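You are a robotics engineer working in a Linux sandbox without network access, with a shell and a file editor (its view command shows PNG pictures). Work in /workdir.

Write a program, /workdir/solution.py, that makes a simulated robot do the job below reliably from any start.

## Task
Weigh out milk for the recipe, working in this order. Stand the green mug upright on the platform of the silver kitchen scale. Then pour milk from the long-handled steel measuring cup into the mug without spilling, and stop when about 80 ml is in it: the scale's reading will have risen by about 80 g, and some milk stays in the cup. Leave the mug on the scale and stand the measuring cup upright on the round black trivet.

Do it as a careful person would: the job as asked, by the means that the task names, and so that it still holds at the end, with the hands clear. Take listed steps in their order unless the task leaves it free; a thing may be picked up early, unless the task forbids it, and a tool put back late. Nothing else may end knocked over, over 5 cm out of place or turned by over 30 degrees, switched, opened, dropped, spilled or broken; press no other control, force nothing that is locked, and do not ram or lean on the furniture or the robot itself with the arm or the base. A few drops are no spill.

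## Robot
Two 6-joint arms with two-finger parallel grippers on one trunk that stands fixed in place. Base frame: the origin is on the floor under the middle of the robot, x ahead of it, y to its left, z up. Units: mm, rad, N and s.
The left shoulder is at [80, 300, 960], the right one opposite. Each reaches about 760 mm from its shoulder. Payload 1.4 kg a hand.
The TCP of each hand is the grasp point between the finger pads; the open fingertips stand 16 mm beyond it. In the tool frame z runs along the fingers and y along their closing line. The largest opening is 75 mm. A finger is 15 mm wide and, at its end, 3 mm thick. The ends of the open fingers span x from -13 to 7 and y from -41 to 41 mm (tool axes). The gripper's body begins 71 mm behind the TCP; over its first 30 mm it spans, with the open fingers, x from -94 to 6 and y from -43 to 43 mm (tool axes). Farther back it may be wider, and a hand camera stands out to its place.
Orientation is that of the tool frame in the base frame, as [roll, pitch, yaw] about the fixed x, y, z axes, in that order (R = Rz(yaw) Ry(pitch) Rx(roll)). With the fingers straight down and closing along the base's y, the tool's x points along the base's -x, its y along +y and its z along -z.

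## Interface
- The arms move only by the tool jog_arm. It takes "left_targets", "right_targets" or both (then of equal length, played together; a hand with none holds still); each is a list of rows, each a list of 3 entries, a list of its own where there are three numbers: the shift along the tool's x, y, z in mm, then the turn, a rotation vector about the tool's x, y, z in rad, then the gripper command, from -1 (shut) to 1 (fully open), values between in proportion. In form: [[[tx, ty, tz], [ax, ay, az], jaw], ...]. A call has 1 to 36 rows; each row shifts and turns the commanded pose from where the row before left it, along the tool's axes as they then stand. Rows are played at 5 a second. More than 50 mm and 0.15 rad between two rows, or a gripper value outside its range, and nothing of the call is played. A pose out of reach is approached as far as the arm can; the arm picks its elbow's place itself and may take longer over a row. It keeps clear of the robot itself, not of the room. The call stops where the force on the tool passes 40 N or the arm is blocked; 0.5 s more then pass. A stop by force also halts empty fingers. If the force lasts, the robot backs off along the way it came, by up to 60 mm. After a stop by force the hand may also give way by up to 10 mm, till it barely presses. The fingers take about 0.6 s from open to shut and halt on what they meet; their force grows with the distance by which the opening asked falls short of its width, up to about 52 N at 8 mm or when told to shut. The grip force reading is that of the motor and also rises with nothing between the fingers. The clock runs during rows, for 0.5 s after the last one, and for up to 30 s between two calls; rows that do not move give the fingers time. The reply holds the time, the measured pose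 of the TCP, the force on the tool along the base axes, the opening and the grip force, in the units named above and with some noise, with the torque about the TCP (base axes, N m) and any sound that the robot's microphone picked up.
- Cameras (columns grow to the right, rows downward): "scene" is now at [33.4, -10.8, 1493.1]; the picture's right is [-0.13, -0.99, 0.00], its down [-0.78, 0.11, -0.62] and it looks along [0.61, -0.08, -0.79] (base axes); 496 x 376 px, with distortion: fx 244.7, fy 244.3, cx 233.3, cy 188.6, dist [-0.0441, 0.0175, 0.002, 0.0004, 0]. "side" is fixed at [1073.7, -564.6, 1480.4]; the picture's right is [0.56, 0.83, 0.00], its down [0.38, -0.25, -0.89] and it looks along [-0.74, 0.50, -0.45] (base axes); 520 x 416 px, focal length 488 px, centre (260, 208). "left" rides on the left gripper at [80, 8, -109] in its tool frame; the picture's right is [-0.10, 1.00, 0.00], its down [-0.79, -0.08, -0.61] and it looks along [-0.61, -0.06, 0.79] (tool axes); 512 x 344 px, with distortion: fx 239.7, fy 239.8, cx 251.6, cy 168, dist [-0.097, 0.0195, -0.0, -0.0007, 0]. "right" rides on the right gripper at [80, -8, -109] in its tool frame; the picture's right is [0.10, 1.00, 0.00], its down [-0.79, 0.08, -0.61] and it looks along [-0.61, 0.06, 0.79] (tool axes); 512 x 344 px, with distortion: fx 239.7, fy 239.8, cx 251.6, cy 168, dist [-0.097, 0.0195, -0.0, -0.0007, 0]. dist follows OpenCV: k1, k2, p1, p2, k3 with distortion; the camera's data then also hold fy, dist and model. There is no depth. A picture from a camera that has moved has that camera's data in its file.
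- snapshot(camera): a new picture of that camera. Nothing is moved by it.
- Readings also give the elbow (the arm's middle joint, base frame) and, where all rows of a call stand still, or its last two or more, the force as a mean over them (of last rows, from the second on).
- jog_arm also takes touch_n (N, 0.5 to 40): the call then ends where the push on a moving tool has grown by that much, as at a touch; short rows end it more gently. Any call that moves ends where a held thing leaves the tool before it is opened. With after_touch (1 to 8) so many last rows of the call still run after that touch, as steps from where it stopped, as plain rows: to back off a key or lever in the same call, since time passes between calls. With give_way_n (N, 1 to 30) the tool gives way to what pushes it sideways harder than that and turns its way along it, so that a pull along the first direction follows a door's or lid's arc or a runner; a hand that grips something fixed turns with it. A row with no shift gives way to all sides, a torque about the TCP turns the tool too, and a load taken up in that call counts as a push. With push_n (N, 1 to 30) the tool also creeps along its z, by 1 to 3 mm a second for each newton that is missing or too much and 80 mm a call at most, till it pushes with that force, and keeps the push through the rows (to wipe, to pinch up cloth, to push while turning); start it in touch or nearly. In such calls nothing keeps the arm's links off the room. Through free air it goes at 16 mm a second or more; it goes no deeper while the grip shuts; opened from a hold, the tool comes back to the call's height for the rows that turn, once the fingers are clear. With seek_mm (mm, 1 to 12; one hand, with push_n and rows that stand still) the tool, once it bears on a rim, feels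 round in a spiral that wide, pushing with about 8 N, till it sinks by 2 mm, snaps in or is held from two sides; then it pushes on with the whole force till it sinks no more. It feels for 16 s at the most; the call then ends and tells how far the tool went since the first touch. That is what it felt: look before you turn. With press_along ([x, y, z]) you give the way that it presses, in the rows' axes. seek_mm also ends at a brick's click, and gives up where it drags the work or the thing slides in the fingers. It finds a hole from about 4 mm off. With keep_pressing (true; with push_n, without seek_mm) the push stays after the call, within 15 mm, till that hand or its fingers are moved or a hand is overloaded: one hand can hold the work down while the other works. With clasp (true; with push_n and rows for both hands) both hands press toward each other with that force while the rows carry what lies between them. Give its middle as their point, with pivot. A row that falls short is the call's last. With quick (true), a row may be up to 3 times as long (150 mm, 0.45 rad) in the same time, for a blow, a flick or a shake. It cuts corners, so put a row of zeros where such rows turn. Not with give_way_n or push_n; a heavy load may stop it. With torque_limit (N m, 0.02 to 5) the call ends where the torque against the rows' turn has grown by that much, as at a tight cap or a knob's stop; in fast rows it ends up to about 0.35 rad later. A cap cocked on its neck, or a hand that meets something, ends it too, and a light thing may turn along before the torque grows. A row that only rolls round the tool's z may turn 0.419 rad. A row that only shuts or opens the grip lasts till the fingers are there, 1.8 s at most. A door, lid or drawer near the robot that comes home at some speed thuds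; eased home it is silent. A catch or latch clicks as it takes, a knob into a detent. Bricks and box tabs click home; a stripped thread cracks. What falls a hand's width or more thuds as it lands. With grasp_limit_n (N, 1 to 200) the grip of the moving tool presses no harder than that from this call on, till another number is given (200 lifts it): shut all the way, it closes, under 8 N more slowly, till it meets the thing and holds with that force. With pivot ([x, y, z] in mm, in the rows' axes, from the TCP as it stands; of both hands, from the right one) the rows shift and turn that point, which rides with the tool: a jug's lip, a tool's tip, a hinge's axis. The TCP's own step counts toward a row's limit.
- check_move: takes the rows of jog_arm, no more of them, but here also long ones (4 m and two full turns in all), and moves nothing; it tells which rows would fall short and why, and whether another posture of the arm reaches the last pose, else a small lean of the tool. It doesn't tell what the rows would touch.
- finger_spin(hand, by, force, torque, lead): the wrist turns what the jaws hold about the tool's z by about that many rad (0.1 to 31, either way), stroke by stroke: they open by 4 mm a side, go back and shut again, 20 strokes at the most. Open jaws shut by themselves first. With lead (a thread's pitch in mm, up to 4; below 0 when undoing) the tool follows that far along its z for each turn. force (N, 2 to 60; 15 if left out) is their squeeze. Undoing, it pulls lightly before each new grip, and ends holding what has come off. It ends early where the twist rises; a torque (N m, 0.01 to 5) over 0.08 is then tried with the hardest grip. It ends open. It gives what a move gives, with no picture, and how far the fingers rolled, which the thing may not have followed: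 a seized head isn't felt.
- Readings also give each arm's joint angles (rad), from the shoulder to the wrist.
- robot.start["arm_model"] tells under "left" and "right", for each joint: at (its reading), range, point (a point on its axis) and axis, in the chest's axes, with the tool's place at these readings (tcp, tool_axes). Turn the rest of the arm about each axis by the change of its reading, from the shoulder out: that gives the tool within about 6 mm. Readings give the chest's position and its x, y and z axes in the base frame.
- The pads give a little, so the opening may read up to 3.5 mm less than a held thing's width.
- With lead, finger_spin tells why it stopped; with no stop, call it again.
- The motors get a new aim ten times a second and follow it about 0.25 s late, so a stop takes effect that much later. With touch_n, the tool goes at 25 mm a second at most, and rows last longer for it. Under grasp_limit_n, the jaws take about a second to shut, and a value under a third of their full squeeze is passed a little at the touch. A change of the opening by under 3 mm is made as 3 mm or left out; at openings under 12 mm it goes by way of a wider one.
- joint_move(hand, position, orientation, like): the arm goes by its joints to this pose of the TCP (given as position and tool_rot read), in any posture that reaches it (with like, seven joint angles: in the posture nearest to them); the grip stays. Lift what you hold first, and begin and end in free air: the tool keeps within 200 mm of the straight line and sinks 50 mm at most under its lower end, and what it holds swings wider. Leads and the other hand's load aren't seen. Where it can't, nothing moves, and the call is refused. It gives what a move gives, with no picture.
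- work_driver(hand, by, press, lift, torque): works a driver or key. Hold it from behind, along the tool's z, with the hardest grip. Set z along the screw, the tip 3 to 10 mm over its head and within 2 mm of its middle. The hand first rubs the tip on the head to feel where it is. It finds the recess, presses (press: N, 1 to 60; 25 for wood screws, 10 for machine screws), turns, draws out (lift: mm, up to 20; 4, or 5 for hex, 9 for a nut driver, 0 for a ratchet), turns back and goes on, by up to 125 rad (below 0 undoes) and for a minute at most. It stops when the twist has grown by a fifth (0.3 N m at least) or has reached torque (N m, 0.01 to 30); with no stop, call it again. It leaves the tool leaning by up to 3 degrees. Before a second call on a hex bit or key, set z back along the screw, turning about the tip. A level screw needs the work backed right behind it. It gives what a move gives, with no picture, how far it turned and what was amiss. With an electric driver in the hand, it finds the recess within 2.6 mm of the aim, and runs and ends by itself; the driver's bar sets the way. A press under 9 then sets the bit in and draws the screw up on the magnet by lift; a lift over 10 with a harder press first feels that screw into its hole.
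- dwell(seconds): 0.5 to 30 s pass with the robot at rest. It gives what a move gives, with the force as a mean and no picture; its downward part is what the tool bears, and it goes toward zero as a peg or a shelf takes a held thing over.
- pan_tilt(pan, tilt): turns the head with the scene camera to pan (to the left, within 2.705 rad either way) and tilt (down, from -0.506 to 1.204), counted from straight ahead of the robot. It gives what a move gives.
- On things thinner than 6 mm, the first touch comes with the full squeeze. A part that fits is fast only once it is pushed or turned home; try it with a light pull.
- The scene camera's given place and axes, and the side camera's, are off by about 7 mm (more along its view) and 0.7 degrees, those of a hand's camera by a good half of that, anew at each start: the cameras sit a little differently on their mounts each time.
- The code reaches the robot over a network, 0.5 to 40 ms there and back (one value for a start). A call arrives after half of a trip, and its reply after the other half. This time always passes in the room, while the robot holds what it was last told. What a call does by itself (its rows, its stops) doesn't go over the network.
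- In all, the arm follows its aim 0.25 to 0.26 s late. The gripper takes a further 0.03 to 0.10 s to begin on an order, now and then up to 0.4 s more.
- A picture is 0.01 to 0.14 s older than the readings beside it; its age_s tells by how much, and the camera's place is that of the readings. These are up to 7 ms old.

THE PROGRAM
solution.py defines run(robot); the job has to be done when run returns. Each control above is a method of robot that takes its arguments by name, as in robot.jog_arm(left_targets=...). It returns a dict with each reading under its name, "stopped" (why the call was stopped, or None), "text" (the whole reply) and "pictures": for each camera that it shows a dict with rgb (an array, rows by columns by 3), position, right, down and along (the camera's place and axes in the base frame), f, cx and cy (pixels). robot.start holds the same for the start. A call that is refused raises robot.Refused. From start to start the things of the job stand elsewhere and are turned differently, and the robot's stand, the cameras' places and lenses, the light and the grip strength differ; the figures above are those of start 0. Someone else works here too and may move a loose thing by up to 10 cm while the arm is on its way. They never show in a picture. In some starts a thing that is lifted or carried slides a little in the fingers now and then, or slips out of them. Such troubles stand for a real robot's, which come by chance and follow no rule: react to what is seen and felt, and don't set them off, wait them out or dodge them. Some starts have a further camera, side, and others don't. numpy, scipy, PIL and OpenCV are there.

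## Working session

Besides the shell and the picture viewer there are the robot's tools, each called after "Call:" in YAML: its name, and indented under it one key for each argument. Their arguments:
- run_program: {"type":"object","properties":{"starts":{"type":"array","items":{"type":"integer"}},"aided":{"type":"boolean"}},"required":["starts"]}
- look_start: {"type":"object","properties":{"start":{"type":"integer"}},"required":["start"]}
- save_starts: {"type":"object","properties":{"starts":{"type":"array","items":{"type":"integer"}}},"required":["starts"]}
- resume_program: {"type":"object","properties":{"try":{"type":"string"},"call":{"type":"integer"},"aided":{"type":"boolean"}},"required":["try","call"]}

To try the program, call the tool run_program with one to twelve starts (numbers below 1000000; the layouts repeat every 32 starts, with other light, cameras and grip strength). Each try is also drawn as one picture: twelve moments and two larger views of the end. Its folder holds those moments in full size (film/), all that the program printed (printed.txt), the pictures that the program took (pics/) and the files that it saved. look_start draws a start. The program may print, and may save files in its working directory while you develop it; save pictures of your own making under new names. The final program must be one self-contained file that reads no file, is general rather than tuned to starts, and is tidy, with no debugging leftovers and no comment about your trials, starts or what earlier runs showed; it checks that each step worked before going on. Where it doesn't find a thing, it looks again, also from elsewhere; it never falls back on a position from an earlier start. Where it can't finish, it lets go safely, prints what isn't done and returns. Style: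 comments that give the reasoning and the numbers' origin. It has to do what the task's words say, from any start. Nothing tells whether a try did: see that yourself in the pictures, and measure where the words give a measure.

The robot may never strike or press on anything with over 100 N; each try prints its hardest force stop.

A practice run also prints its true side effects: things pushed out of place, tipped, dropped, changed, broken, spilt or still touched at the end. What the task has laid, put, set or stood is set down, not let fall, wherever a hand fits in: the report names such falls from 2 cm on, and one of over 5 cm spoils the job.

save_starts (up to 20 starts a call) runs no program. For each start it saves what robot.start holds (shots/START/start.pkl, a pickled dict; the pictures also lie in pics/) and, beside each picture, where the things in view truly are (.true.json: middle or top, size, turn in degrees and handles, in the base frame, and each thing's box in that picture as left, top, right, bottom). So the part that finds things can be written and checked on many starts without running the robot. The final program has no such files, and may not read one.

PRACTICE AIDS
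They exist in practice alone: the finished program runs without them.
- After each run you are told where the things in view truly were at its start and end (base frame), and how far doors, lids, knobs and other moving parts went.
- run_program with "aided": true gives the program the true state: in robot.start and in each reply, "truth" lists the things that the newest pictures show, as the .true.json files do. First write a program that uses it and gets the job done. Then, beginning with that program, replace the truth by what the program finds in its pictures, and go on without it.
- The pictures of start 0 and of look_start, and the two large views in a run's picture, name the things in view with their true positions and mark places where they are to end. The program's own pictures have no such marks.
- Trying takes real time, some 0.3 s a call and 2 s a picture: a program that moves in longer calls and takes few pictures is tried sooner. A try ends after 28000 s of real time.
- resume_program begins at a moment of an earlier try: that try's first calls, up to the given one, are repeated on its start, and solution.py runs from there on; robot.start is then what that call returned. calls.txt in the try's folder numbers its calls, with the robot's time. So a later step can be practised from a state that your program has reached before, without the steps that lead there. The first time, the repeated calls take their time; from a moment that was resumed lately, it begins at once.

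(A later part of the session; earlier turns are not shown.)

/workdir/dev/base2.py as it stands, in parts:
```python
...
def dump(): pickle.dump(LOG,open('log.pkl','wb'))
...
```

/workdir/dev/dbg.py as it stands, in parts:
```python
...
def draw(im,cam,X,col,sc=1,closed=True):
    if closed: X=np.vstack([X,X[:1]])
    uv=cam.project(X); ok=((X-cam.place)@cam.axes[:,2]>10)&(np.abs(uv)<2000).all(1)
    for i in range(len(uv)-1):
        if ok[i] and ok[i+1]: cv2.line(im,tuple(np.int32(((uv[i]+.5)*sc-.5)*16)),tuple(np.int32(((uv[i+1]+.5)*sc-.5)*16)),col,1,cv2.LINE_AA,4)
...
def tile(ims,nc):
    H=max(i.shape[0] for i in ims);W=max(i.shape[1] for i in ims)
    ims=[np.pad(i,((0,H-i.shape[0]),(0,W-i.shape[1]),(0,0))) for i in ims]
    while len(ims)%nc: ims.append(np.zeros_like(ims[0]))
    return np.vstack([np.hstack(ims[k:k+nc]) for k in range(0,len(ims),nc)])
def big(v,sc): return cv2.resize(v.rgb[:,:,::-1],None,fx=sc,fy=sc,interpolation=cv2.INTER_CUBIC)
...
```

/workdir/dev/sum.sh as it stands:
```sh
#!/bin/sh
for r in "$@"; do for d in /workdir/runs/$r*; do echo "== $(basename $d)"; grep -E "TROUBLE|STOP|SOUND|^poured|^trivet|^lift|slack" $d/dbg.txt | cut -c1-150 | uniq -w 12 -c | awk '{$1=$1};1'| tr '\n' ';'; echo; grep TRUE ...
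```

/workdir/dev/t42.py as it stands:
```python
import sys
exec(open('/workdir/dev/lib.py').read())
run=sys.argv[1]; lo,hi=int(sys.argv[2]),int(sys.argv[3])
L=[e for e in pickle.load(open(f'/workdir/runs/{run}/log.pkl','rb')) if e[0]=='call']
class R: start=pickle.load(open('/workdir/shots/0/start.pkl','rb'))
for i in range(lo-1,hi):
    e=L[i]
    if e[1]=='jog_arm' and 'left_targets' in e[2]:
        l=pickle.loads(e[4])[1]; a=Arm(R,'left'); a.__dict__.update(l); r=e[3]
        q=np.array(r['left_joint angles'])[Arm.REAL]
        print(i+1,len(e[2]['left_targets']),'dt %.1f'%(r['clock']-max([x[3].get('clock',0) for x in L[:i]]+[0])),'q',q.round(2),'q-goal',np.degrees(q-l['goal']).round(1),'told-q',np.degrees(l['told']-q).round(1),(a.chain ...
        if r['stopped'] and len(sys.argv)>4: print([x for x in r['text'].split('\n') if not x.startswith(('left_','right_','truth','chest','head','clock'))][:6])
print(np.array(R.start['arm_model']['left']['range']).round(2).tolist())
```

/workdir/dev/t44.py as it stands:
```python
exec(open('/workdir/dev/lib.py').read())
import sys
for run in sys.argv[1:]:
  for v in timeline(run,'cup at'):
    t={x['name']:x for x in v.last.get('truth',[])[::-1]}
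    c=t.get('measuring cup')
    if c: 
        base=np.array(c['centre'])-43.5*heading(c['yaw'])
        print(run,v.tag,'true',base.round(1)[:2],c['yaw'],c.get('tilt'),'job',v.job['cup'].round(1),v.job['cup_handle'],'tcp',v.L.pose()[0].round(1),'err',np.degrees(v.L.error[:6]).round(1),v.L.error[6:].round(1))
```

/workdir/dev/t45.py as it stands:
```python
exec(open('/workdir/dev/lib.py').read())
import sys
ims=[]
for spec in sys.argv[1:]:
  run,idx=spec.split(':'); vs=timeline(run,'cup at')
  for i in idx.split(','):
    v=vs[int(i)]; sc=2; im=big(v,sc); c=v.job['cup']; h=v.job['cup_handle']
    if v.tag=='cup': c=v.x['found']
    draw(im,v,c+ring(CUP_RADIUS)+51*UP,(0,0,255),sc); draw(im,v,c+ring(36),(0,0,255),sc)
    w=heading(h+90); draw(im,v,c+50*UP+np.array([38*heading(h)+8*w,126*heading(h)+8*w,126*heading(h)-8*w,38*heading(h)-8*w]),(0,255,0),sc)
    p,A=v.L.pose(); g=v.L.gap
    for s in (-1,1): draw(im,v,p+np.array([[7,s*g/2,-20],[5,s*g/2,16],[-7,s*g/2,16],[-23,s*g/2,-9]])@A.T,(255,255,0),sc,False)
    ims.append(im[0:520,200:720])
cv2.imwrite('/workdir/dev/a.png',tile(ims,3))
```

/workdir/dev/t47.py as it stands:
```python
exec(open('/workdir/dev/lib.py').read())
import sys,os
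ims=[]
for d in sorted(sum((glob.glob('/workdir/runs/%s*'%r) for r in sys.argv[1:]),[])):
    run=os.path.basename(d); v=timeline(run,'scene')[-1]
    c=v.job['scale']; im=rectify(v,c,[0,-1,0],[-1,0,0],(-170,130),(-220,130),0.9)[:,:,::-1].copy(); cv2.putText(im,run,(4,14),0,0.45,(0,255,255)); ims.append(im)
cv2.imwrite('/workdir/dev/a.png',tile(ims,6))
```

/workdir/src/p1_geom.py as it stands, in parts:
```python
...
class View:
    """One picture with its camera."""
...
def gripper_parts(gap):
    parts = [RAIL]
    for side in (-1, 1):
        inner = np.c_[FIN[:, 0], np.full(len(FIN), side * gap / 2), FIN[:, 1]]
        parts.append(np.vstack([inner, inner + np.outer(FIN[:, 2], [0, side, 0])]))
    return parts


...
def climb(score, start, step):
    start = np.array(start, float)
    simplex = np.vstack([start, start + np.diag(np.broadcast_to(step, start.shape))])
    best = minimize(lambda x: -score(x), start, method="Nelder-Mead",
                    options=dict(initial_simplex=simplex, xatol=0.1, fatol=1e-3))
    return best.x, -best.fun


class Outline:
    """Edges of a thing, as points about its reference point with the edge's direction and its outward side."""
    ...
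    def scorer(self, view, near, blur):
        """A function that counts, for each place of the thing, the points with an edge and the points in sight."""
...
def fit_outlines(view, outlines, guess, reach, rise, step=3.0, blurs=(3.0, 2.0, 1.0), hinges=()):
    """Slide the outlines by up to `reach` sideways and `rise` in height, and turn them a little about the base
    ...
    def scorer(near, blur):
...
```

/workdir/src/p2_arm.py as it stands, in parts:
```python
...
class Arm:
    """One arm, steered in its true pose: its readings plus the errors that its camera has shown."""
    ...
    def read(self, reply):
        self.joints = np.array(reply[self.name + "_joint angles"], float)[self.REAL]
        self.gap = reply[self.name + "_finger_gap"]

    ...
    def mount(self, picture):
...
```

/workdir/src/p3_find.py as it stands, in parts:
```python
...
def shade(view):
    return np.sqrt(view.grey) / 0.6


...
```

Call:
run_program:
  starts: [10,19,6,15,21,22,23,24,25,26,27,28]
  aided: true

```text
start 10: the program ran to its end; ended at 360 s after 148 calls; force stops 0; side effects: spilled 28 ml or g; something was spilt; picture: runs/027_start10/film.png
truly, at the start (base frame, mm): mug middle [550.0, -336.0, 947.0], turned 9.0 degrees; kitchen scale pan top [638.0, -100.0, 918.0], turned -90.0 degrees; measuring cup middle [709.0, 23.0, 926.0], turned -90.0 degrees; trivet top [470.0, 192.0, 918.0], turned -46.0 degrees; trivet middle [470.0, 192.0, 909.0], turned -46.0 degrees; kitchen scale tare button middle [534.0, -155.0, 919.0], slid to -0.0 (shut 0.0, open 2.0); top right drawer unit drawer middle [609.0, -250.0, 781.0], slid to 0.0 (shut 0.0, open 475.0); kitchen scale middle [620.0, -100.0, 909.0], turned -90.0 degrees; second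 right drawer unit drawer middle [609.0, -250.0, 637.0], slid to 0.0 (shut 0.0, open 475.0); right base cupboard door middle [409.0, 151.0, 511.0], turned to 0.0 degrees (shut 0.0, open 108.0)
truly, at the end (base frame, mm): mug middle [646.0, -112.0, 965.0], turned -2.0 degrees; kitchen scale pan top [638.0, -100.0, 918.0], turned -90.0 degrees; measuring cup middle [733.0, -11.0, 926.0], turned -52.0 degrees; trivet top [470.0, 192.0, 918.0], turned -46.0 degrees; trivet middle [470.0, 192.0, 909.0], turned -46.0 degrees; kitchen scale tare button middle [534.0, -155.0, 919.0], slid to -0.0 (shut 0.0, open 2.0)
truly, parts that move: kitchen scale tare button slides from 0 (shut) to 2 (open) mm: -0 at the start, -0 to -0 on the way, -0 at the end; top right drawer unit drawer slides from 0 (shut) to 475 (open) mm: 0 at the start, 0 to 0 on the way, 0 at the end; second right drawer unit drawer slides from 0 (shut) to 475 (open) mm: 0 at the start, 0 to 0 on the way, 0 at the end; right base cupboard door turns from 0 (shut) to 108 (open) degrees: 0 at the start, 0 to 0 on the way, 0 at the end
Starting over: the left hand has no proper hold.
Starting over: the left arm cannot reach [ 646.   -4. 1050.].
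Starting over: the left arm cannot reach [ 646.   -8. 1050.].
Starting over: the left arm cannot reach [ 650.   -8. 1049.].
Starting over: the left arm cannot reach [ 643.   -7. 1050.].
Starting over: the left arm cannot reach [ 648.  -11. 1050.].
Starting over: the left arm cannot reach [ 645.   -8. 1050.].
Not done: pour the milk.
Not done: stand the measuring cup on the trivet.

start 19: the program ran to its end; ended at 283 s after 185 calls; force stops 0; side effects: none; picture: runs/027_start19/film.png
truly, at the start (base frame, mm): mug middle [449.0, -174.0, 947.0], turned 99.0 degrees; kitchen scale pan top [638.0, -50.0, 918.0], turned -90.0 degrees; measuring cup middle [709.0, 73.0, 926.0], turned -90.0 degrees; trivet top [498.0, 184.0, 918.0], turned 22.0 degrees; trivet middle [498.0, 184.0, 909.0], turned 22.0 degrees; kitchen scale tare button middle [534.0, -105.0, 919.0], slid to -0.0 (shut 0.0, open 2.0); top right drawer unit drawer middle [609.0, -200.0, 781.0], slid to 0.0 (shut 0.0, open 475.0); right base cupboard door middle [409.0, 201.0, 511.0], turned to 0.0 degrees (shut 0.0, open 108.0); kitchen scale middle [620.0, -50.0, 909.0], turned -90.0 degrees; second right drawer unit drawer middle [609.0, -200.0, 637.0], slid to 0.0 (shut 0.0, open 475.0)
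truly, at the end (base frame, mm): mug middle [617.0, -45.0, 965.0], turned 148.0 degrees; kitchen scale pan top [638.0, -50.0, 918.0], turned -90.0 degrees; measuring cup middle [537.0, 142.0, 944.0], turned -53.0 degrees; trivet top [498.0, 184.0, 918.0], turned 22.0 degrees; trivet middle [498.0, 184.0, 909.0], turned 22.0 degrees
truly, parts that move: kitchen scale tare button slides from 0 (shut) to 2 (open) mm: -0 at the start, -0 to -0 on the way, -0 at the end; top right drawer unit drawer slides from 0 (shut) to 475 (open) mm: 0 at the start, 0 to 0 on the way, 0 at the end; right base cupboard door turns from 0 (shut) to 108 (open) degrees: 0 at the start, 0 to 0 on the way, 0 at the end; second right drawer unit drawer slides from 0 (shut) to 475 (open) mm: 0 at the start, 0 to 0 on the way, 0 at the end
The scale's reading rose by 78 g; 80 g were asked.

start 6: the program ran to its end; ended at 344 s after 183 calls; force stops 0; side effects: none; picture: runs/027_start6/film.png
truly, at the start (base frame, mm): mug middle [473.0, -280.0, 947.0], turned 98.0 degrees; kitchen scale pan top [638.0, -100.0, 918.0], turned -90.0 degrees; measuring cup middle [709.0, 23.0, 926.0], turned -90.0 degrees; trivet top [480.0, 167.0, 918.0], turned -83.0 degrees; trivet middle [480.0, 167.0, 909.0], turned -83.0 degrees; kitchen scale tare button middle [534.0, -155.0, 919.0], slid to -0.0 (shut 0.0, open 2.0); top right drawer unit drawer middle [609.0, -250.0, 781.0], slid to 0.0 (shut 0.0, open 475.0); kitchen scale middle [620.0, -100.0, 909.0], turned -90.0 degrees; second right drawer unit drawer middle [609.0, -250.0, 637.0], slid to 0.0 (shut 0.0, open 475.0); right base cupboard door middle [409.0, 151.0, 511.0], turned to 0.0 degrees (shut 0.0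, open 108.0)
truly, at the end (base frame, mm): mug middle [618.0, -105.0, 965.0], turned 143.0 degrees; kitchen scale pan top [638.0, -100.0, 918.0], turned -90.0 degrees; measuring cup middle [498.0, 119.0, 944.0], turned -74.0 degrees; trivet top [480.0, 167.0, 918.0], turned -83.0 degrees; trivet middle [480.0, 167.0, 909.0], turned -83.0 degrees; kitchen scale tare button middle [534.0, -155.0, 919.0], slid to -0.0 (shut 0.0, open 2.0)
truly, parts that move: kitchen scale tare button slides from 0 (shut) to 2 (open) mm: -0 at the start, -0 to -0 on the way, -0 at the end; top right drawer unit drawer slides from 0 (shut) to 475 (open) mm: 0 at the start, 0 to 0 on the way, 0 at the end; second right drawer unit drawer slides from 0 (shut) to 475 (open) mm: 0 at the start, 0 to 0 on the way, 0 at the end; right base cupboard door turns from 0 (shut) to 108 (open) degrees: 0 at the start, 0 to 0 on the way, 0 at the end
Starting over: the right arm was stopped: stopped in row 7 (right hand): the held thing left the tool; the commanded pose is now the measured one.
The scale's reading rose by 81 g; 80 g were asked.

start 15: the program ran to its end; ended at 257 s after 140 calls; force stops 0; side effects: none; picture: runs/027_start15/film.png
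truly, at the start (base frame, mm): mug middle [569.0, -312.0, 947.0], turned 140.0 degrees; kitchen scale pan top [638.0, -100.0, 918.0], turned -90.0 degrees; measuring cup middle [709.0, 23.0, 926.0], turned -90.0 degrees; trivet top [469.0, 215.0, 918.0], turned -123.0 degrees; trivet middle [469.0, 215.0, 909.0], turned -123.0 degrees; kitchen scale tare button middle [534.0, -155.0, 919.0], slid to -0.0 (shut 0.0, open 2.0); top right drawer unit drawer middle [609.0, -250.0, 781.0], slid to 0.0 (shut 0.0, open 475.0); kitchen scale middle [620.0, -100.0, 909.0], turned -90.0 degrees; second right drawer unit drawer middle [609.0, -250.0, 637.0], slid to 0.0 (shut 0.0, open 475.0); right base cupboard door middle [409.0, 151.0, 511.0], turned to 0.0 degrees (shut 0.0, open 108.0)
truly, at the end (base frame, mm): mug middle [620.0, -103.0, 965.0], turned 135.0 degrees; kitchen scale pan top [638.0, -100.0, 918.0], turned -90.0 degrees; measuring cup middle [509.0, 176.0, 944.0], turned -52.0 degrees; trivet top [469.0, 215.0, 918.0], turned -123.0 degrees; trivet middle [469.0, 215.0, 909.0], turned -123.0 degrees; kitchen scale tare button middle [534.0, -155.0, 919.0], slid to -0.0 (shut 0.0, open 2.0)
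truly, parts that move: kitchen scale tare button slides from 0 (shut) to 2 (open) mm: -0 at the start, -0 to -0 on the way, -0 at the end; top right drawer unit drawer slides from 0 (shut) to 475 (open) mm: 0 at the start, 0 to 0 on the way, 0 at the end; second right drawer unit drawer slides from 0 (shut) to 475 (open) mm: 0 at the start, 0 to 0 on the way, 0 at the end; right base cupboard door turns from 0 (shut) to 108 (open) degrees: 0 at the start, 0 to 0 on the way, 0 at the end
The scale's reading rose by 78 g; 80 g were asked.

start 21: the program ran to its end; ended at 345 s after 198 calls; force stops 0; side effects: none; picture: runs/027_start21/film.png
truly, at the start (base frame, mm): mug middle [504.0, -340.0, 947.0], turned 100.0 degrees; kitchen scale pan top [588.0, -50.0, 918.0], turned -90.0 degrees; measuring cup middle [659.0, 73.0, 926.0], turned -90.0 degrees; trivet top [468.0, 218.0, 918.0], turned 90.0 degrees; trivet middle [468.0, 218.0, 909.0], turned 90.0 degrees; crumb tub middle [722.0, 375.0, 926.0], turned -73.0 degrees; kitchen scale tare button middle [484.0, -105.0, 919.0], slid to -0.0 (shut 0.0, open 2.0)
truly, at the end (base frame, mm): mug middle [589.0, -63.0, 965.0], turned 74.0 degrees; kitchen scale pan top [595.0, -64.0, 918.0], turned -92.0 degrees; measuring cup middle [494.0, 183.0, 944.0], turned -54.0 degrees; trivet top [468.0, 218.0, 918.0], turned 90.0 degrees; trivet middle [468.0, 218.0, 909.0], turned 90.0 degrees; kitchen scale tare button middle [489.0, -116.0, 919.0], slid to -0.0 (shut 0.0, open 2.0)
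truly, parts that move: kitchen scale tare button slides from 0 (shut) to 2 (open) mm: -0 at the start, -0 to -0 on the way, -0 at the end; top right drawer unit drawer slides from 0 (shut) to 475 (open) mm: 0 at the start, 0 to 0 on the way, 0 at the end; second right drawer unit drawer slides from 0 (shut) to 475 (open) mm: 0 at the start, 0 to 0 on the way, 0 at the end
The scale's reading rose by 80 g; 80 g were asked.

start 22: the program ran to its end; ended at 252 s after 130 calls; force stops 0; side effects: none; picture: runs/027_start22/film.png
truly, at the start (base frame, mm): mug middle [423.0, -243.0, 947.0], turned 99.0 degrees; kitchen scale pan top [588.0, -50.0, 918.0], turned -90.0 degrees; measuring cup middle [659.0, 73.0, 926.0], turned -90.0 degrees; trivet top [467.0, 269.0, 918.0], turned -176.0 degrees; trivet middle [467.0, 269.0, 909.0], turned -176.0 degrees; crumb tub middle [722.0, 375.0, 926.0], turned -73.0 degrees; kitchen scale tare button middle [484.0, -105.0, 919.0], slid to -0.0 (shut 0.0, open 2.0)
truly, at the end (base frame, mm): mug middle [568.0, -49.0, 965.0], turned 152.0 degrees; kitchen scale pan top [588.0, -50.0, 918.0], turned -90.0 degrees; measuring cup middle [498.0, 234.0, 944.0], turned -40.0 degrees; trivet top [467.0, 269.0, 918.0], turned -176.0 degrees; trivet middle [467.0, 269.0, 909.0], turned -176.0 degrees; kitchen scale tare button middle [484.0, -105.0, 919.0], slid to -0.0 (shut 0.0, open 2.0)
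truly, parts that move: kitchen scale tare button slides from 0 (shut) to 2 (open) mm: -0 at the start, -0 to -0 on the way, -0 at the end; top right drawer unit drawer slides from 0 (shut) to 475 (open) mm: 0 at the start, 0 to 0 on the way, 0 at the end; second right drawer unit drawer slides from 0 (shut) to 475 (open) mm: 0 at the start, 0 to 0 on the way, 0 at the end
The scale's reading rose by 80 g; 80 g were asked.

start 23: the program ran to its end; ended at 275 s after 152 calls; force stops 0; side effects: none; picture: runs/027_start23/film.png
truly, at the start (base frame, mm): mug middle [520.0, -359.0, 947.0], turned 50.0 degrees; kitchen scale pan top [588.0, -100.0, 918.0], turned -90.0 degrees; measuring cup middle [659.0, 23.0, 926.0], turned -90.0 degrees; trivet top [474.0, 109.0, 918.0], turned 84.0 degrees; trivet middle [474.0, 109.0, 909.0], turned 84.0 degrees; kitchen scale tare button middle [484.0, -155.0, 919.0], slid to -0.0 (shut 0.0, open 2.0); crumb tub middle [722.0, 325.0, 926.0], turned -73.0 degrees
truly, at the end (base frame, mm): mug middle [587.0, -97.0, 965.0], turned 56.0 degrees; kitchen scale pan top [588.0, -100.0, 918.0], turned -90.0 degrees; measuring cup middle [488.0, 71.0, 944.0], turned -84.0 degrees; trivet top [474.0, 109.0, 918.0], turned 84.0 degrees; kitchen scale tare button middle [484.0, -155.0, 919.0], slid to -0.0 (shut 0.0, open 2.0); trivet middle [474.0, 109.0, 909.0], turned 84.0 degrees
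truly, parts that move: kitchen scale tare button slides from 0 (shut) to 2 (open) mm: -0 at the start, -0 to -0 on the way, -0 at the end; top right drawer unit drawer slides from 0 (shut) to 475 (open) mm: 0 at the start, 0 to 0 on the way, 0 at the end; second right drawer unit drawer slides from 0 (shut) to 475 (open) mm: 0 at the start, 0 to 0 on the way, 0 at the end
Starting over: the mug is not where it was.
The scale's reading rose by 80 g; 80 g were asked.

start 24: the program ran to its end; ended at 255 s after 141 calls; force stops 0; side effects: none; picture: runs/027_start24/film.png
truly, at the start (base frame, mm): mug middle [519.0, -268.0, 947.0], turned -165.0 degrees; kitchen scale pan top [638.0, -100.0, 918.0], turned -90.0 degrees; measuring cup middle [709.0, 23.0, 926.0], turned -90.0 degrees; trivet top [524.0, 162.0, 918.0], turned 96.0 degrees; trivet middle [524.0, 162.0, 909.0], turned 96.0 degrees; kitchen scale tare button middle [534.0, -155.0, 919.0], slid to -0.0 (shut 0.0, open 2.0); top right drawer unit drawer middle [609.0, -250.0, 781.0], slid to 0.0 (shut 0.0, open 475.0); kitchen scale middle [620.0, -100.0, 909.0], turned -90.0 degrees; second right drawer unit drawer middle [609.0, -250.0, 637.0], slid to 0.0 (shut 0.0, open 475.0); right base cupboard door middle [409.0, 151.0, 511.0], turned to 0.0 degrees (shut 0.0, open 108.0)
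truly, at the end (base frame, mm): mug middle [617.0, -118.0, 965.0], turned -134.0 degrees; kitchen scale pan top [638.0, -100.0, 918.0], turned -90.0 degrees; measuring cup middle [535.0, 117.0, 944.0], turned -80.0 degrees; trivet top [524.0, 162.0, 918.0], turned 96.0 degrees; kitchen scale tare button middle [534.0, -155.0, 919.0], slid to -0.0 (shut 0.0, open 2.0); trivet middle [524.0, 162.0, 909.0], turned 96.0 degrees
truly, parts that move: kitchen scale tare button slides from 0 (shut) to 2 (open) mm: -0 at the start, -0 to -0 on the way, -0 at the end; top right drawer unit drawer slides from 0 (shut) to 475 (open) mm: 0 at the start, 0 to 0 on the way, 0 at the end; second right drawer unit drawer slides from 0 (shut) to 475 (open) mm: 0 at the start, 0 to 0 on the way, 0 at the end; right base cupboard door turns from 0 (shut) to 108 (open) degrees: 0 at the start, 0 to 0 on the way, 0 at the end
The scale's reading rose by 78 g; 80 g were asked.

start 25: the program ran to its end; ended at 263 s after 142 calls; force stops 0; side effects: none; picture: runs/027_start25/film.png
truly, at the start (base frame, mm): mug middle [405.0, -245.0, 947.0], turned -106.0 degrees; kitchen scale pan top [588.0, -50.0, 918.0], turned -90.0 degrees; measuring cup middle [659.0, 73.0, 926.0], turned -90.0 degrees; trivet top [471.0, 195.0, 918.0], turned -171.0 degrees; trivet middle [471.0, 195.0, 909.0], turned -171.0 degrees; kitchen scale tare button middle [484.0, -105.0, 919.0], slid to -0.0 (shut 0.0, open 2.0); crumb tub middle [722.0, 375.0, 926.0], turned -73.0 degrees
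truly, at the end (base frame, mm): mug middle [577.0, -73.0, 965.0], turned -102.0 degrees; kitchen scale pan top [588.0, -50.0, 918.0], turned -90.0 degrees; measuring cup middle [501.0, 150.0, 944.0], turned -65.0 degrees; trivet top [471.0, 195.0, 918.0], turned -171.0 degrees; trivet middle [471.0, 195.0, 909.0], turned -171.0 degrees; kitchen scale tare button middle [484.0, -105.0, 919.0], slid to -0.0 (shut 0.0, open 2.0)
truly, parts that move: kitchen scale tare button slides from 0 (shut) to 2 (open) mm: -0 at the start, -0 to -0 on the way, -0 at the end; top right drawer unit drawer slides from 0 (shut) to 475 (open) mm: 0 at the start, 0 to 0 on the way, 0 at the end; second right drawer unit drawer slides from 0 (shut) to 475 (open) mm: 0 at the start, 0 to 0 on the way, 0 at the end
Starting over: the mug is not where it was.
The scale's reading rose by 81 g; 80 g were asked.

start 26: the program ran to its end; ended at 263 s after 140 calls; force stops 0; side effects: none; picture: runs/027_start26/film.png
truly, at the start (base frame, mm): mug middle [519.0, -388.0, 947.0], turned -52.0 degrees; kitchen scale pan top [588.0, -100.0, 918.0], turned -90.0 degrees; measuring cup middle [659.0, 23.0, 926.0], turned -90.0 degrees; trivet top [470.0, 155.0, 918.0], turned -1.0 degrees; trivet middle [470.0, 155.0, 909.0], turned -1.0 degrees; kitchen scale tare button middle [484.0, -155.0, 919.0], slid to -0.0 (shut 0.0, open 2.0); crumb tub middle [722.0, 325.0, 926.0], turned -73.0 degrees
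truly, at the end (base frame, mm): mug middle [600.0, -107.0, 965.0], turned 3.0 degrees; kitchen scale pan top [588.0, -100.0, 918.0], turned -90.0 degrees; measuring cup middle [475.0, 113.0, 944.0], turned -81.0 degrees; trivet top [470.0, 155.0, 918.0], turned -2.0 degrees; kitchen scale tare button middle [484.0, -155.0, 919.0], slid to -0.0 (shut 0.0, open 2.0); trivet middle [470.0, 155.0, 909.0], turned -2.0 degrees
truly, parts that move: kitchen scale tare button slides from 0 (shut) to 2 (open) mm: -0 at the start, -0 to -0 on the way, -0 at the end; top right drawer unit drawer slides from 0 (shut) to 475 (open) mm: 0 at the start, 0 to 0 on the way, 0 at the end; second right drawer unit drawer slides from 0 (shut) to 475 (open) mm: 0 at the start, 0 to 0 on the way, 0 at the end
Starting over: the mug is not where it was.
The scale's reading rose by 81 g; 80 g were asked.

start 27: the program ran to its end; ended at 295 s after 159 calls; force stops 0; side effects: none; picture: runs/027_start27/film.png
truly, at the start (base frame, mm): mug middle [410.0, -250.0, 947.0], turned 84.0 degrees; kitchen scale pan top [588.0, -50.0, 918.0], turned -90.0 degrees; measuring cup middle [659.0, 73.0, 926.0], turned -90.0 degrees; trivet top [416.0, 198.0, 918.0], turned -153.0 degrees; trivet middle [416.0, 198.0, 909.0], turned -153.0 degrees; crumb tub middle [722.0, 375.0, 926.0], turned -73.0 degrees; kitchen scale tare button middle [484.0, -105.0, 919.0], slid to -0.0 (shut 0.0, open 2.0)
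truly, at the end (base frame, mm): mug middle [569.0, -48.0, 965.0], turned 141.0 degrees; kitchen scale pan top [588.0, -50.0, 918.0], turned -90.0 degrees; measuring cup middle [447.0, 165.0, 944.0], turned -53.0 degrees; trivet top [416.0, 198.0, 918.0], turned -152.0 degrees; trivet middle [416.0, 198.0, 909.0], turned -152.0 degrees; kitchen scale tare button middle [484.0, -105.0, 919.0], slid to -0.0 (shut 0.0, open 2.0)
truly, parts that move: kitchen scale tare button slides from 0 (shut) to 2 (open) mm: -0 at the start, -0 to -0 on the way, -0 at the end; top right drawer unit drawer slides from 0 (shut) to 475 (open) mm: 0 at the start, 0 to 0 on the way, 0 at the end; second right drawer unit drawer slides from 0 (shut) to 475 (open) mm: 0 at the start, 0 to 0 on the way, 0 at the end
Starting over: the mug is not where it was.
The scale's reading rose by 81 g; 80 g were asked.

start 28: the program ran to its end; ended at 304 s after 163 calls; force stops 0; side effects: none; picture: runs/027_start28/film.png
truly, at the start (base frame, mm): mug middle [492.0, -274.0, 947.0], turned -166.0 degrees; kitchen scale pan top [588.0, -50.0, 918.0], turned -90.0 degrees; measuring cup middle [659.0, 73.0, 926.0], turned -90.0 degrees; trivet top [429.0, 185.0, 918.0], turned -153.0 degrees; trivet middle [429.0, 185.0, 909.0], turned -153.0 degrees; crumb tub middle [722.0, 375.0, 926.0], turned -73.0 degrees; kitchen scale tare button middle [484.0, -105.0, 919.0], slid to -0.0 (shut 0.0, open 2.0)
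truly, at the end (base frame, mm): mug middle [591.0, -63.0, 965.0], turned -97.0 degrees; kitchen scale pan top [588.0, -50.0, 918.0], turned -90.0 degrees; measuring cup middle [453.0, 143.0, 944.0], turned -66.0 degrees; trivet top [429.0, 185.0, 918.0], turned -153.0 degrees; trivet middle [429.0, 185.0, 909.0], turned -153.0 degrees; kitchen scale tare button middle [484.0, -105.0, 919.0], slid to -0.0 (shut 0.0, open 2.0)
truly, parts that move: kitchen scale tare button slides from 0 (shut) to 2 (open) mm: -0 at the start, -0 to -0 on the way, -0 at the end; top right drawer unit drawer slides from 0 (shut) to 475 (open) mm: 0 at the start, 0 to 0 on the way, 0 at the end; second right drawer unit drawer slides from 0 (shut) to 475 (open) mm: 0 at the start, 0 to 0 on the way, 0 at the end
The scale's reading rose by 79 g; 80 g were asked.
```

```bash
cd /workdir; dev/sum.sh 027; python3 dev/t47.py 027
```

```text
== 027_start10
1 TROUBLE the left hand has no proper hold 55;4 slack left [ 0. 0. -0. 0. -0. -0.];1 TROUBLE the left arm cannot reach [ 646. -4. 1050.] 71;3 slack left [ 0. 0. -0. 0.3 -0.1 -0.3];1 TROUBLE the left arm cannot reach [ 646. -8. 1050.] 85;4 slack left [ 0. 0. -0. 0.2 -0.1 -0.2];1 TROUBLE the left arm cannot reach [ 650. -8. 1049.] 99;4 slack left [ 0. 0. 0. 0.1 -0.1 -0.2];1 TROUBLE the left arm cannot reach [ 643. -7. 1050.] 113;4 slack left [ 0. 0. 0. 0.1 -0. -0.2];1 TROUBLE the left arm cannot reach [ 648. -11. 1050.] 127;4 slack left [ 0. 0. 0. 0.1 -0.1 -0.2];1 TROUBLE the left arm cannot reach [ 645. -8. 1050.] 141;
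  mid   lat   h   tilt 
== 027_start15
1 lift 2.1 [2.4 1.4 2.4];1 poured 78;1 trivet [-10.1 -1.9 -23.3] 0.69;
  mid -0.8 4.2 lat 0.2 2.8 h 18.4 22.4 tilt 58
== 027_start19
1 lift 2.2 [2.2 1.5 2.9];1 STOP 62 stopped in row 5 (left hand): the arm was blocked; the commanded pose is now the measured one;1 STOP 153 stopped in row 14 (left hand): the arm was blocked; the commanded pose is now the measured one;1 poured 78;1 STOP 158 stopped in row 6 (left hand): the arm was blocked; the commanded pose is now the measured one;1 STOP 160 stopped in row 11 (left hand): the arm was blocked; the commanded pose is now the measured one;1 trivet [ -5.9 -1.7 -12.7] 0.70;
  mid -4. 2.7 lat 1. 3.2 h 14.5 18.7 tilt 60
== 027_start21
1 lift 2.2 [-0.3 -1.1 1.1];1 poured 80;1 trivet [-14.8 10.2 -15.3] 0.65;
  mid -0.6 4.5 lat 1.3 3.9 h 14.6 20.4 tilt 52
== 027_start22
1 lift 2.2 [0.8 0.2 2.2];1 poured 80;1 trivet [ 8.4 -1.6 -20.8] 0.68;
  mid -3. 0.7 lat 1.7 3.8 h 13.9 16.5 tilt 51
== 027_start23
1 TROUBLE the mug is not where it was 12;1 lift 2.0 [ 1. -0.6 -1. ];1 poured 80;1 trivet [ -1.2 -16.4 -21.7] 0.68;
  mid 4.5 10. lat -0.6 1.9 h 13.9 17.1 tilt 54
== 027_start24
1 lift 2.2 [0.7 0.2 0.9];1 poured 78;1 trivet [-10.3 -1.6 -13.6] 0.69;
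  mid -1.5 4.3 lat 1.6 3.8 h 14.4 21.5 tilt 57
== 027_start25
1 TROUBLE the mug is not where it was 12;1 lift 2.0 [2.1 0.8 0.4];1 poured 81;1 trivet [ -0.1 -0.2 -15.6] 0.67;
  mid -1.6 2.5 lat -1.2 2.2 h 13.7 20.4 tilt 52
== 027_start26
1 TROUBLE the mug is not where it was 12;1 lift 2.1 [ 1.4 -0.9 -0.2];1 poured 81;1 trivet [ -2.5 0.5 -12.7] 0.67;
  mid -1.2 4.6 lat -0.4 1. h 13. 17.2 tilt 50
== 027_start27
1 TROUBLE the mug is not where it was 12;1 lift 2.1 [1.5 0.8 4. ];1 poured 81;1 trivet [ 0.7 -6.4 -14.2] 0.74;
  mid -1.9 3.6 lat 1.5 4. h 13. 20. tilt 62
== 027_start28
1 lift 2.0 [-0.1 0.7 2.7];1 poured 0;1 poured 79;1 trivet [ -2.9 6.4 -13.1] 0.70;
  mid -1.7 3.9 lat -0.2 2.4 h 13.4 17.8 tilt 56
== 027_start6
1 STOP 22 stopped in row 7 (right hand): the held thing left the tool; the commanded pose is now the measured one;1 TROUBLE the right arm was stopped: stopped in row 7 (right hand): the held thing left the tool; the commanded pose is now the measured one 22;1 lift 2.2 [3.7 1.1 0.2];1 poured 0;1 poured 81;1 trivet [ -2.5 8.8 -14.4] 0.64;
  mid 2.3 8.4 lat 1.6 3.6 h 11.3 17. tilt 51
```

View /workdir/dev/a.png

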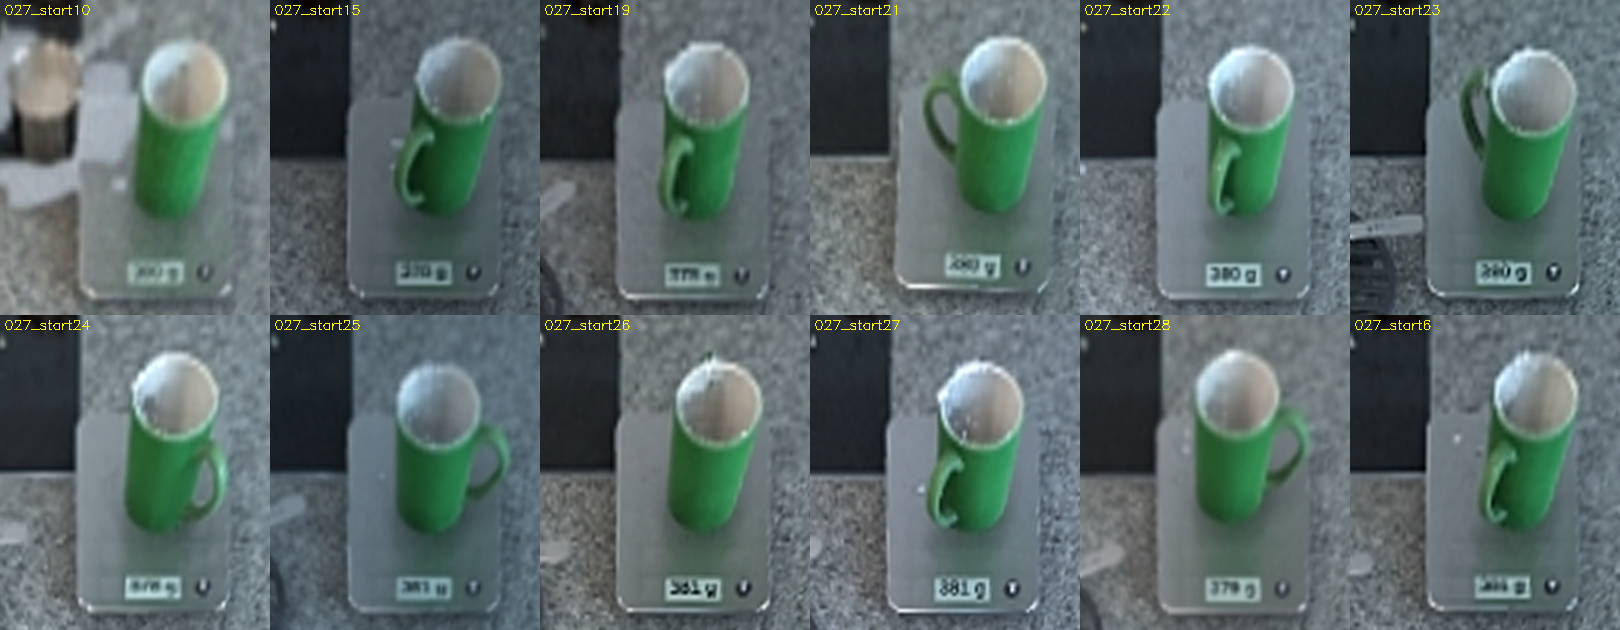

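```bash
cd /workdir; grep -E "^at cup|^shut" runs/027*/dbg.txt | cut -d/ -f2,3 | sed 's/dbg.txt://; s/027_//' | awk '{printf "%s%s", $0, (NR%3?"  ":"\n")}' | sed 's/start[0-9]*\/at cup//2; s/start[0-9]*\/shut/shut/'; python3 dev/t42.py 027_start10 48 60 | cut -c1-200; python3 dev/t44.py 027_start10 | head -4; python3 dev/t45.py 027_start10:2,3 027_start21:3
```

```text
start10/at cup [-0.6 -0.1  4.3]   [-0.2  0.7  2.2]  shut 0.0 [-0.  -0.9 24.4]
start15/at cup [-0.1  0.4  3.2]   [ 0.3 -0.2  3.8]  shut 2.1 [-0.4  0.1  5.1]
start19/at cup [-0.8 -0.2  3.4]   [0.6 0.6 3.6]  shut 2.2 [-1.  -0.2  5. ]
start21/at cup [-1.3  0.3  3.1]   [ 1.1 -0.6 10. ]  shut 2.2 [-0.7  0.2 13.5]
start22/at cup [-0.6  1.   3.4]   [-1.   1.   3.2]  shut 2.2 [-0.5  1.9  2.7]
start23/at cup [0.  0.2 3.3]   [0.3 0.  4.1]  shut 2.0 [-0.3  0.7  5.4]
start24/at cup [-0.2  1.2  3.4]   [-0.2 -0.   2.5]  shut 2.2 [-0.2  1.1  5. ]
start25/at cup [-0.7  0.9  2.2]   [0.5 0.6 3.9]  shut 2.0 [-0.8 -0.1  3. ]
start26/at cup [-0.4 -0.1  3.5]   [ 0.1 -0.4  2.9]  shut 2.1 [-0.5  1.5  5.4]
start27/at cup [-0.3  0.2  2.3]   [0.2 0.6 4.1]  shut 2.1 [-0.8  0.7  4.5]
start28/at cup [-1.1  0.1  2.1]   [-0.3 -0.8  3.6]  shut 2.0 [-2.   0.8  4.2]
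start6/at cup [0.7 0.9 1.2]   [0.7 0.5 1.8]  shut 2.2 [2.7 4.  2.7]
49 3 dt 1.3 q [ 0.46  0.64  1.63 -0.55  1.4  -1.66] q-goal [ 0.   0.1 -0.3  0.2  0.2 -0. ] told-q [ 0.1  0.5  0.7 -0.7  0.   0.3] [ 1. -0.  1.] [-1.6, 1.3, 2.7] 47.9 
51 8 dt 2.4 q [ 0.49  0.71  1.65 -0.63  1.44 -1.7 ] q-goal [-0.1 -0.3  0.1  0.2 -0.4  0.3] told-q [ 0.2  0.8  0.4 -0.7  0.6 -0.6] [-1. -0.  1.] [3.4, -1.6, 2.0] 47.9 
52 13 dt 3.2 q [ 0.5   0.87  1.35 -0.5   1.46 -1.7 ] q-goal [-0.1 -0.4  0.3 -0.3 -0.1  0. ] told-q [ 0.2  1.  -0.7  0.6  0.3  0.3] [-0.  1.  4.] [-6.8, 4.3, 1.5] 47.9 
53 1 dt 0.7 q [ 0.5   0.87  1.35 -0.5   1.46 -1.7 ] q-goal [-0.1 -0.   0.3 -0.3 -0.1  0. ] told-q [ 0.2  0.8 -0.9  0.8  0.4  0.3] [-0.  1. -1.] [-8.8, 5.4, 1.1] 47.9 
55 21 dt 4.8 q [ 0.5   0.94  1.42 -0.92  1.43 -1.62] q-goal [ 0.  -0.8 -0.2 -0.4 -0.2 -0.7] told-q [-0.2  0.8  0.2 -1.1 -0.1  0.4] [-1. -0. 12.] [-3.1, 0.6, 1.6] 0.0 
56 5 dt 1.8 q [ 0.5   0.95  1.42 -0.95  1.43 -1.61] q-goal [ 0.  -0.4 -0.3 -2.  -0.2 -0.5] told-q [-0.2  0.9  0.7  1.5 -0.   0.8] [-1. -0. 16.] [1.1, -0.3, 1.7] 25.6 
57 9 dt 2.3 q [ 0.54  0.84  1.68 -1.04  1.47 -1.61] q-goal [ 0.   0.5  0.1  0.2 -0.  -0.1] told-q [ 0.1 -0.8  0.3 -0.7  0.2  0.4] [-0. -0. -7.] [5.8, -3.0, -4.1] 25.9 
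58 18 dt 4.2 q [ 0.54  0.63  1.67 -1.04  1.47 -1.6 ] q-goal [-0.   0.6 -0.3  0.2 -0.   0.3] told-q [ 0.2 -0.9  0.7 -0.7  0.2  0. ] [ 2. -1. -5.] [3.9, -2.3, -1.2] 25.9 
59 36 dt 7.8 q [-0.64 -0.41  1.5   1.27  1.34 -0.37] q-goal [ 0.8  0.8 -0.8 -0.8  0.1 -0.6] told-q [-0.5 -0.7  0.4  0.2 -0.3  0.5] [6. 2. 4.] [1.4, -0.6, 0.4] 25.9 
60 2 dt 0.9 q [-0.64 -0.42  1.5   1.29  1.34 -0.36] q-goal [ 0.3  0.2 -0.9  0.1  0.1 -0.1] told-q [-0.4 -0.6  0.5  0.2 -0.3  0.4] [1. 0. 4.] [-0.3, -0.1, -1.4] 25.9 
[[-2.58, 3.02], [-1.54, 2.06], [0.0, 0.0], [0.03, 3.05], [-1.54, 1.54], [0.03, 3.11], [-2.06, 2.06]]
027_start10 cup true [709.   66.5] -90.0 0 job [716.3  68.1 900. ] -91.5 tcp [ 674.2   53.  1039.5] err [-1.6  2.1  0.6  3.9 -1.3  1.7] [22.  -2.1  4.4]
027_start10 cup true [709.   66.5] -90.0 0 job [714.1  72.4 900. ] -91.5 tcp [673.8  45.5 997. ] err [-1.6  2.4  1.   3.  -1.7  1.6] [21.1 -1.8  1.6]
027_start10 cup true [709.   66.5] -90.0 0 job [709.2  71.2 900. ] -91.5 tcp [669.8  37.7 980.6] err [-1.6  2.2  0.8  3.3 -1.6  1.7] [21.2 -1.8  2.8]
027_start10 at true [709.   66.5] -90.0 0 job [707.2  72.  900. ] -91.5 tcp [705.1  -1.3 952.2] err [-1.6  2.2  0.7  3.4 -1.7  1.9] [21.2 -1.8  3.2]
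```

View /workdir/dev/a.png

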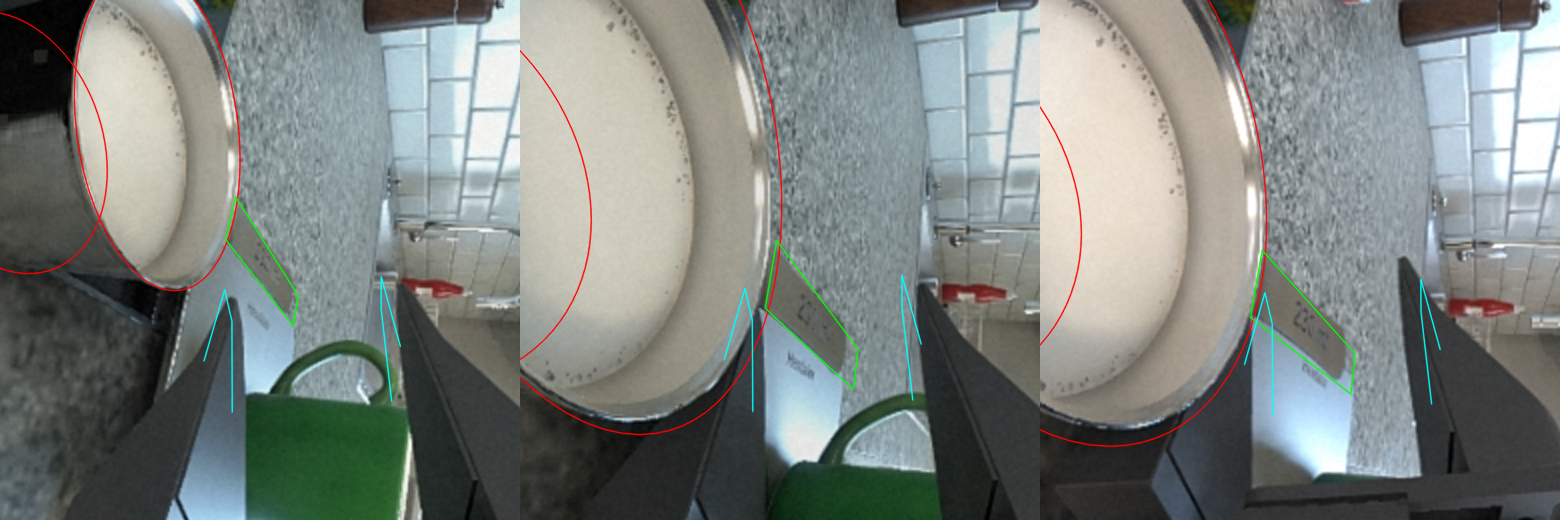

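```bash
cd /workdir; cat > dev/t50.py <<'EOF'
exec(open('/workdir/dev/lib.py').read())
import sys
ims=[]
for spec in sys.argv[1:]:
    i,name=spec.split(':'); name=dict(l='left',r='right')[name]
    class R: start=pickle.load(open('/workdir/shots/%s/start.pkl'%i,'rb'))
    a=Arm(R,name); v=View(R.start['pictures'][name]); p=np.array(R.start[name+'_position']); A=Rotation.from_euler('xyz',R.start[name+'_tool_rot']).as_matrix(); sc=3
    v.rgb=np.uint8(255*(v.rgb/255)**0.6); im=big(v,sc)
    for part in gripper_parts(a.gap)[1:]:
        for k in (0,8): draw(im,v,p+part[k:k+8]@A.T,(0,255,255),sc)
    ims.append(im[330:1032,380:1160])
cv2.imwrite('/workdir/dev/a.png',tile(ims,2))
EOF
ls shots | tr '\n' ' '; python3 dev/t50.py 4:l 4:r
```

```text
0 1 10 11 12 13 14 15 16 17 18 19 2 20 21 22 23 24 25 26 27 28 29 3 30 31 4 5 6 7 8 9 
```

View /workdir/dev/a.png

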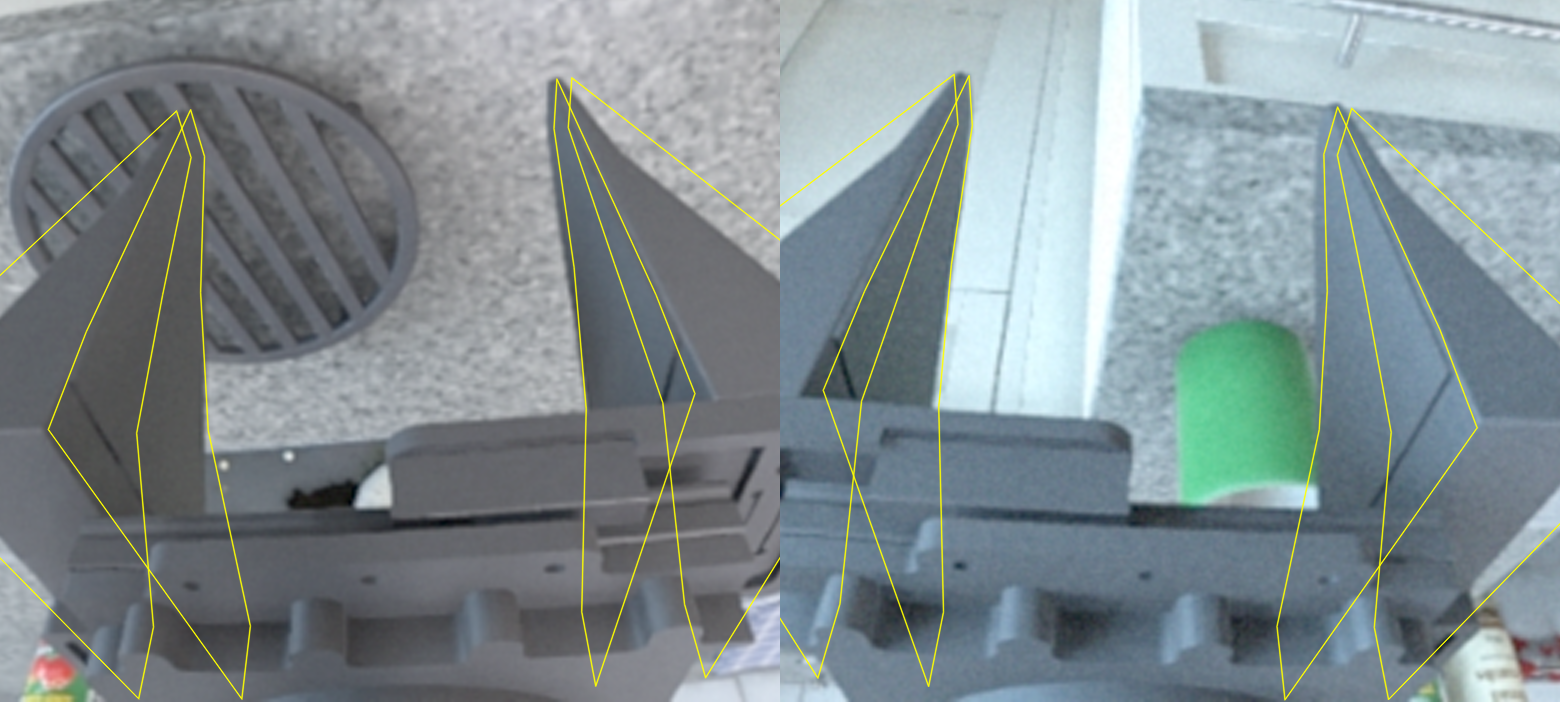

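```bash
cd /workdir; cat > dev/t51.py <<'EOF'
exec(open('/workdir/dev/lib.py').read())
from multiprocessing import Pool
def model(P):
    return (np.array([[5,3,16],[6,P[0],P[1]],[9,P[2],-40]],float), np.array([[-7,0,16],[-23,0,-9],[-43,0,-28]],float), np.array([[5,0,16],[5,3,16]],float))
def outlines(v,A,gap,P,either=False):
    out=[]; outer,inner,tip=model(P); img=-shade(v)*1.5
    for s in (-1,1):
        for line,o,n in ((outer,[0,1,.3],12),(inner,[0,-1,0],8),(tip,[0,0,1],4)):
            for a,b in zip(line,line[1:]):
                pts=(np.linspace(a,b,n+2)[1:-1]+[0,gap/2,0])*[1,s,1]
                out.append(Outline(img,pts@A.T,A@(np.array(o)*[1,s,1]),A@((b-a)*[1,s,1]),either))
    return out
def merged(os):
    return [Outline(os[0].image,*(np.vstack([getattr(o,k) for o in os]) for k in ('points','outward','along')),os[0].either)]
def load(i,name):
    s=pickle.load(open('/workdir/shots/%s/start.pkl'%i,'rb')); v=View(s['pictures'][name]); p=np.array(s[name+'_position']); A=Rotation.from_euler('xyz',s[name+'_tool_rot']).as_matrix()
    return v,p,A,s[name+'_finger_gap']
def fit(v,p,A,gap,P,either=False):
    f,_,q=fit_outlines(v,merged(outlines(v,A,gap,P,either)),p,12,12,step=1.5,blurs=(2.0,1.2,0.8)); return np.r_[A.T@(p-f),q]
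def job(a): return fit(*load(a[0],a[1]),a[2])
if __name__=='__main__':
    P=np.array([8,-5,21.])
    keys=[(i,n) for i in range(32) for n in ('left','right')]; data=[load(*k) for k in keys]
    for it in range(3):
        R=np.array(Pool(4).map(job,[k+(P,) for k in keys])); ok=R[:,3]>np.median(R[:,3])-0.12
        print(P,ok.sum(),'mean',R[ok].mean(0),'sd',R[ok].std(0),'max',np.abs(R[ok]).max(0))
        def sc(P):
            t=0
            for (v,p,A,g),r in zip([d for d,o in zip(data,ok) if o][::2],R[ok][::2]):
                o=merged(outlines(v,A,g,P))[0]; f=p-A@r[:3]; a,b=o.scorer(v,f,0.9)(f+o.points); t+=a/b
            return t
        P,_=climb(sc,P,1.5)
    print(P); print(np.sort(R[:,3]).round(2)); print(keys[8],R[8],keys[20],R[20],keys[42],R[42]); pickle.dump((keys,R),open('/tmp/mount.pkl','wb'))
EOF
nproc; time python3 dev/t51.py
```

```text
2
[ 8. -5. 21.] 58 mean [0.73 0.52 5.29 0.68] sd [3.27 2.58 4.47 0.06] max [11.1   7.03 14.59  0.81]
[ 13.36 -18.35  19.9 ] 53 mean [0.69 0.53 4.99 0.77] sd [3.06 2.57 4.05 0.05] max [ 9.65  7.09 13.81  0.86]
[ 19.14 -32.92  19.71] 55 mean [0.82 0.46 4.64 0.78] sd [3.   2.55 3.95 0.05] max [ 9.9   7.09 13.68  0.86]
[ 19.14 -32.92  19.71]
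[0.49 0.5  0.54 0.56 0.59 0.63 0.63 0.65 0.65 0.67 0.67 0.69 0.69 0.7  0.7  0.71 0.71 0.72 0.72 0.73 0.75 0.75 0.75 0.76 0.76 0.76 0.77 0.77 0.77 0.77 0.77 0.78 0.78 0.79 0.79 0.79 0.79 0.79 0.79
 0.79 0.8  0.8  0.8  0.8  0.81 0.81 0.81 0.81 0.81 0.81 0.82 0.83 0.83 0.83 0.83 0.83 0.83 0.83 0.84 0.84 0.84 0.84 0.85 0.86]
(4, 'left') [4.16 0.39 0.83 0.71] (10, 'left') [ 3.11 -3.37  9.48  0.86] (21, 'left') [-3.01  6.15 -0.37  0.73]
real	0m30.680s
user	0m28.663s
sys	0m10.847s
```

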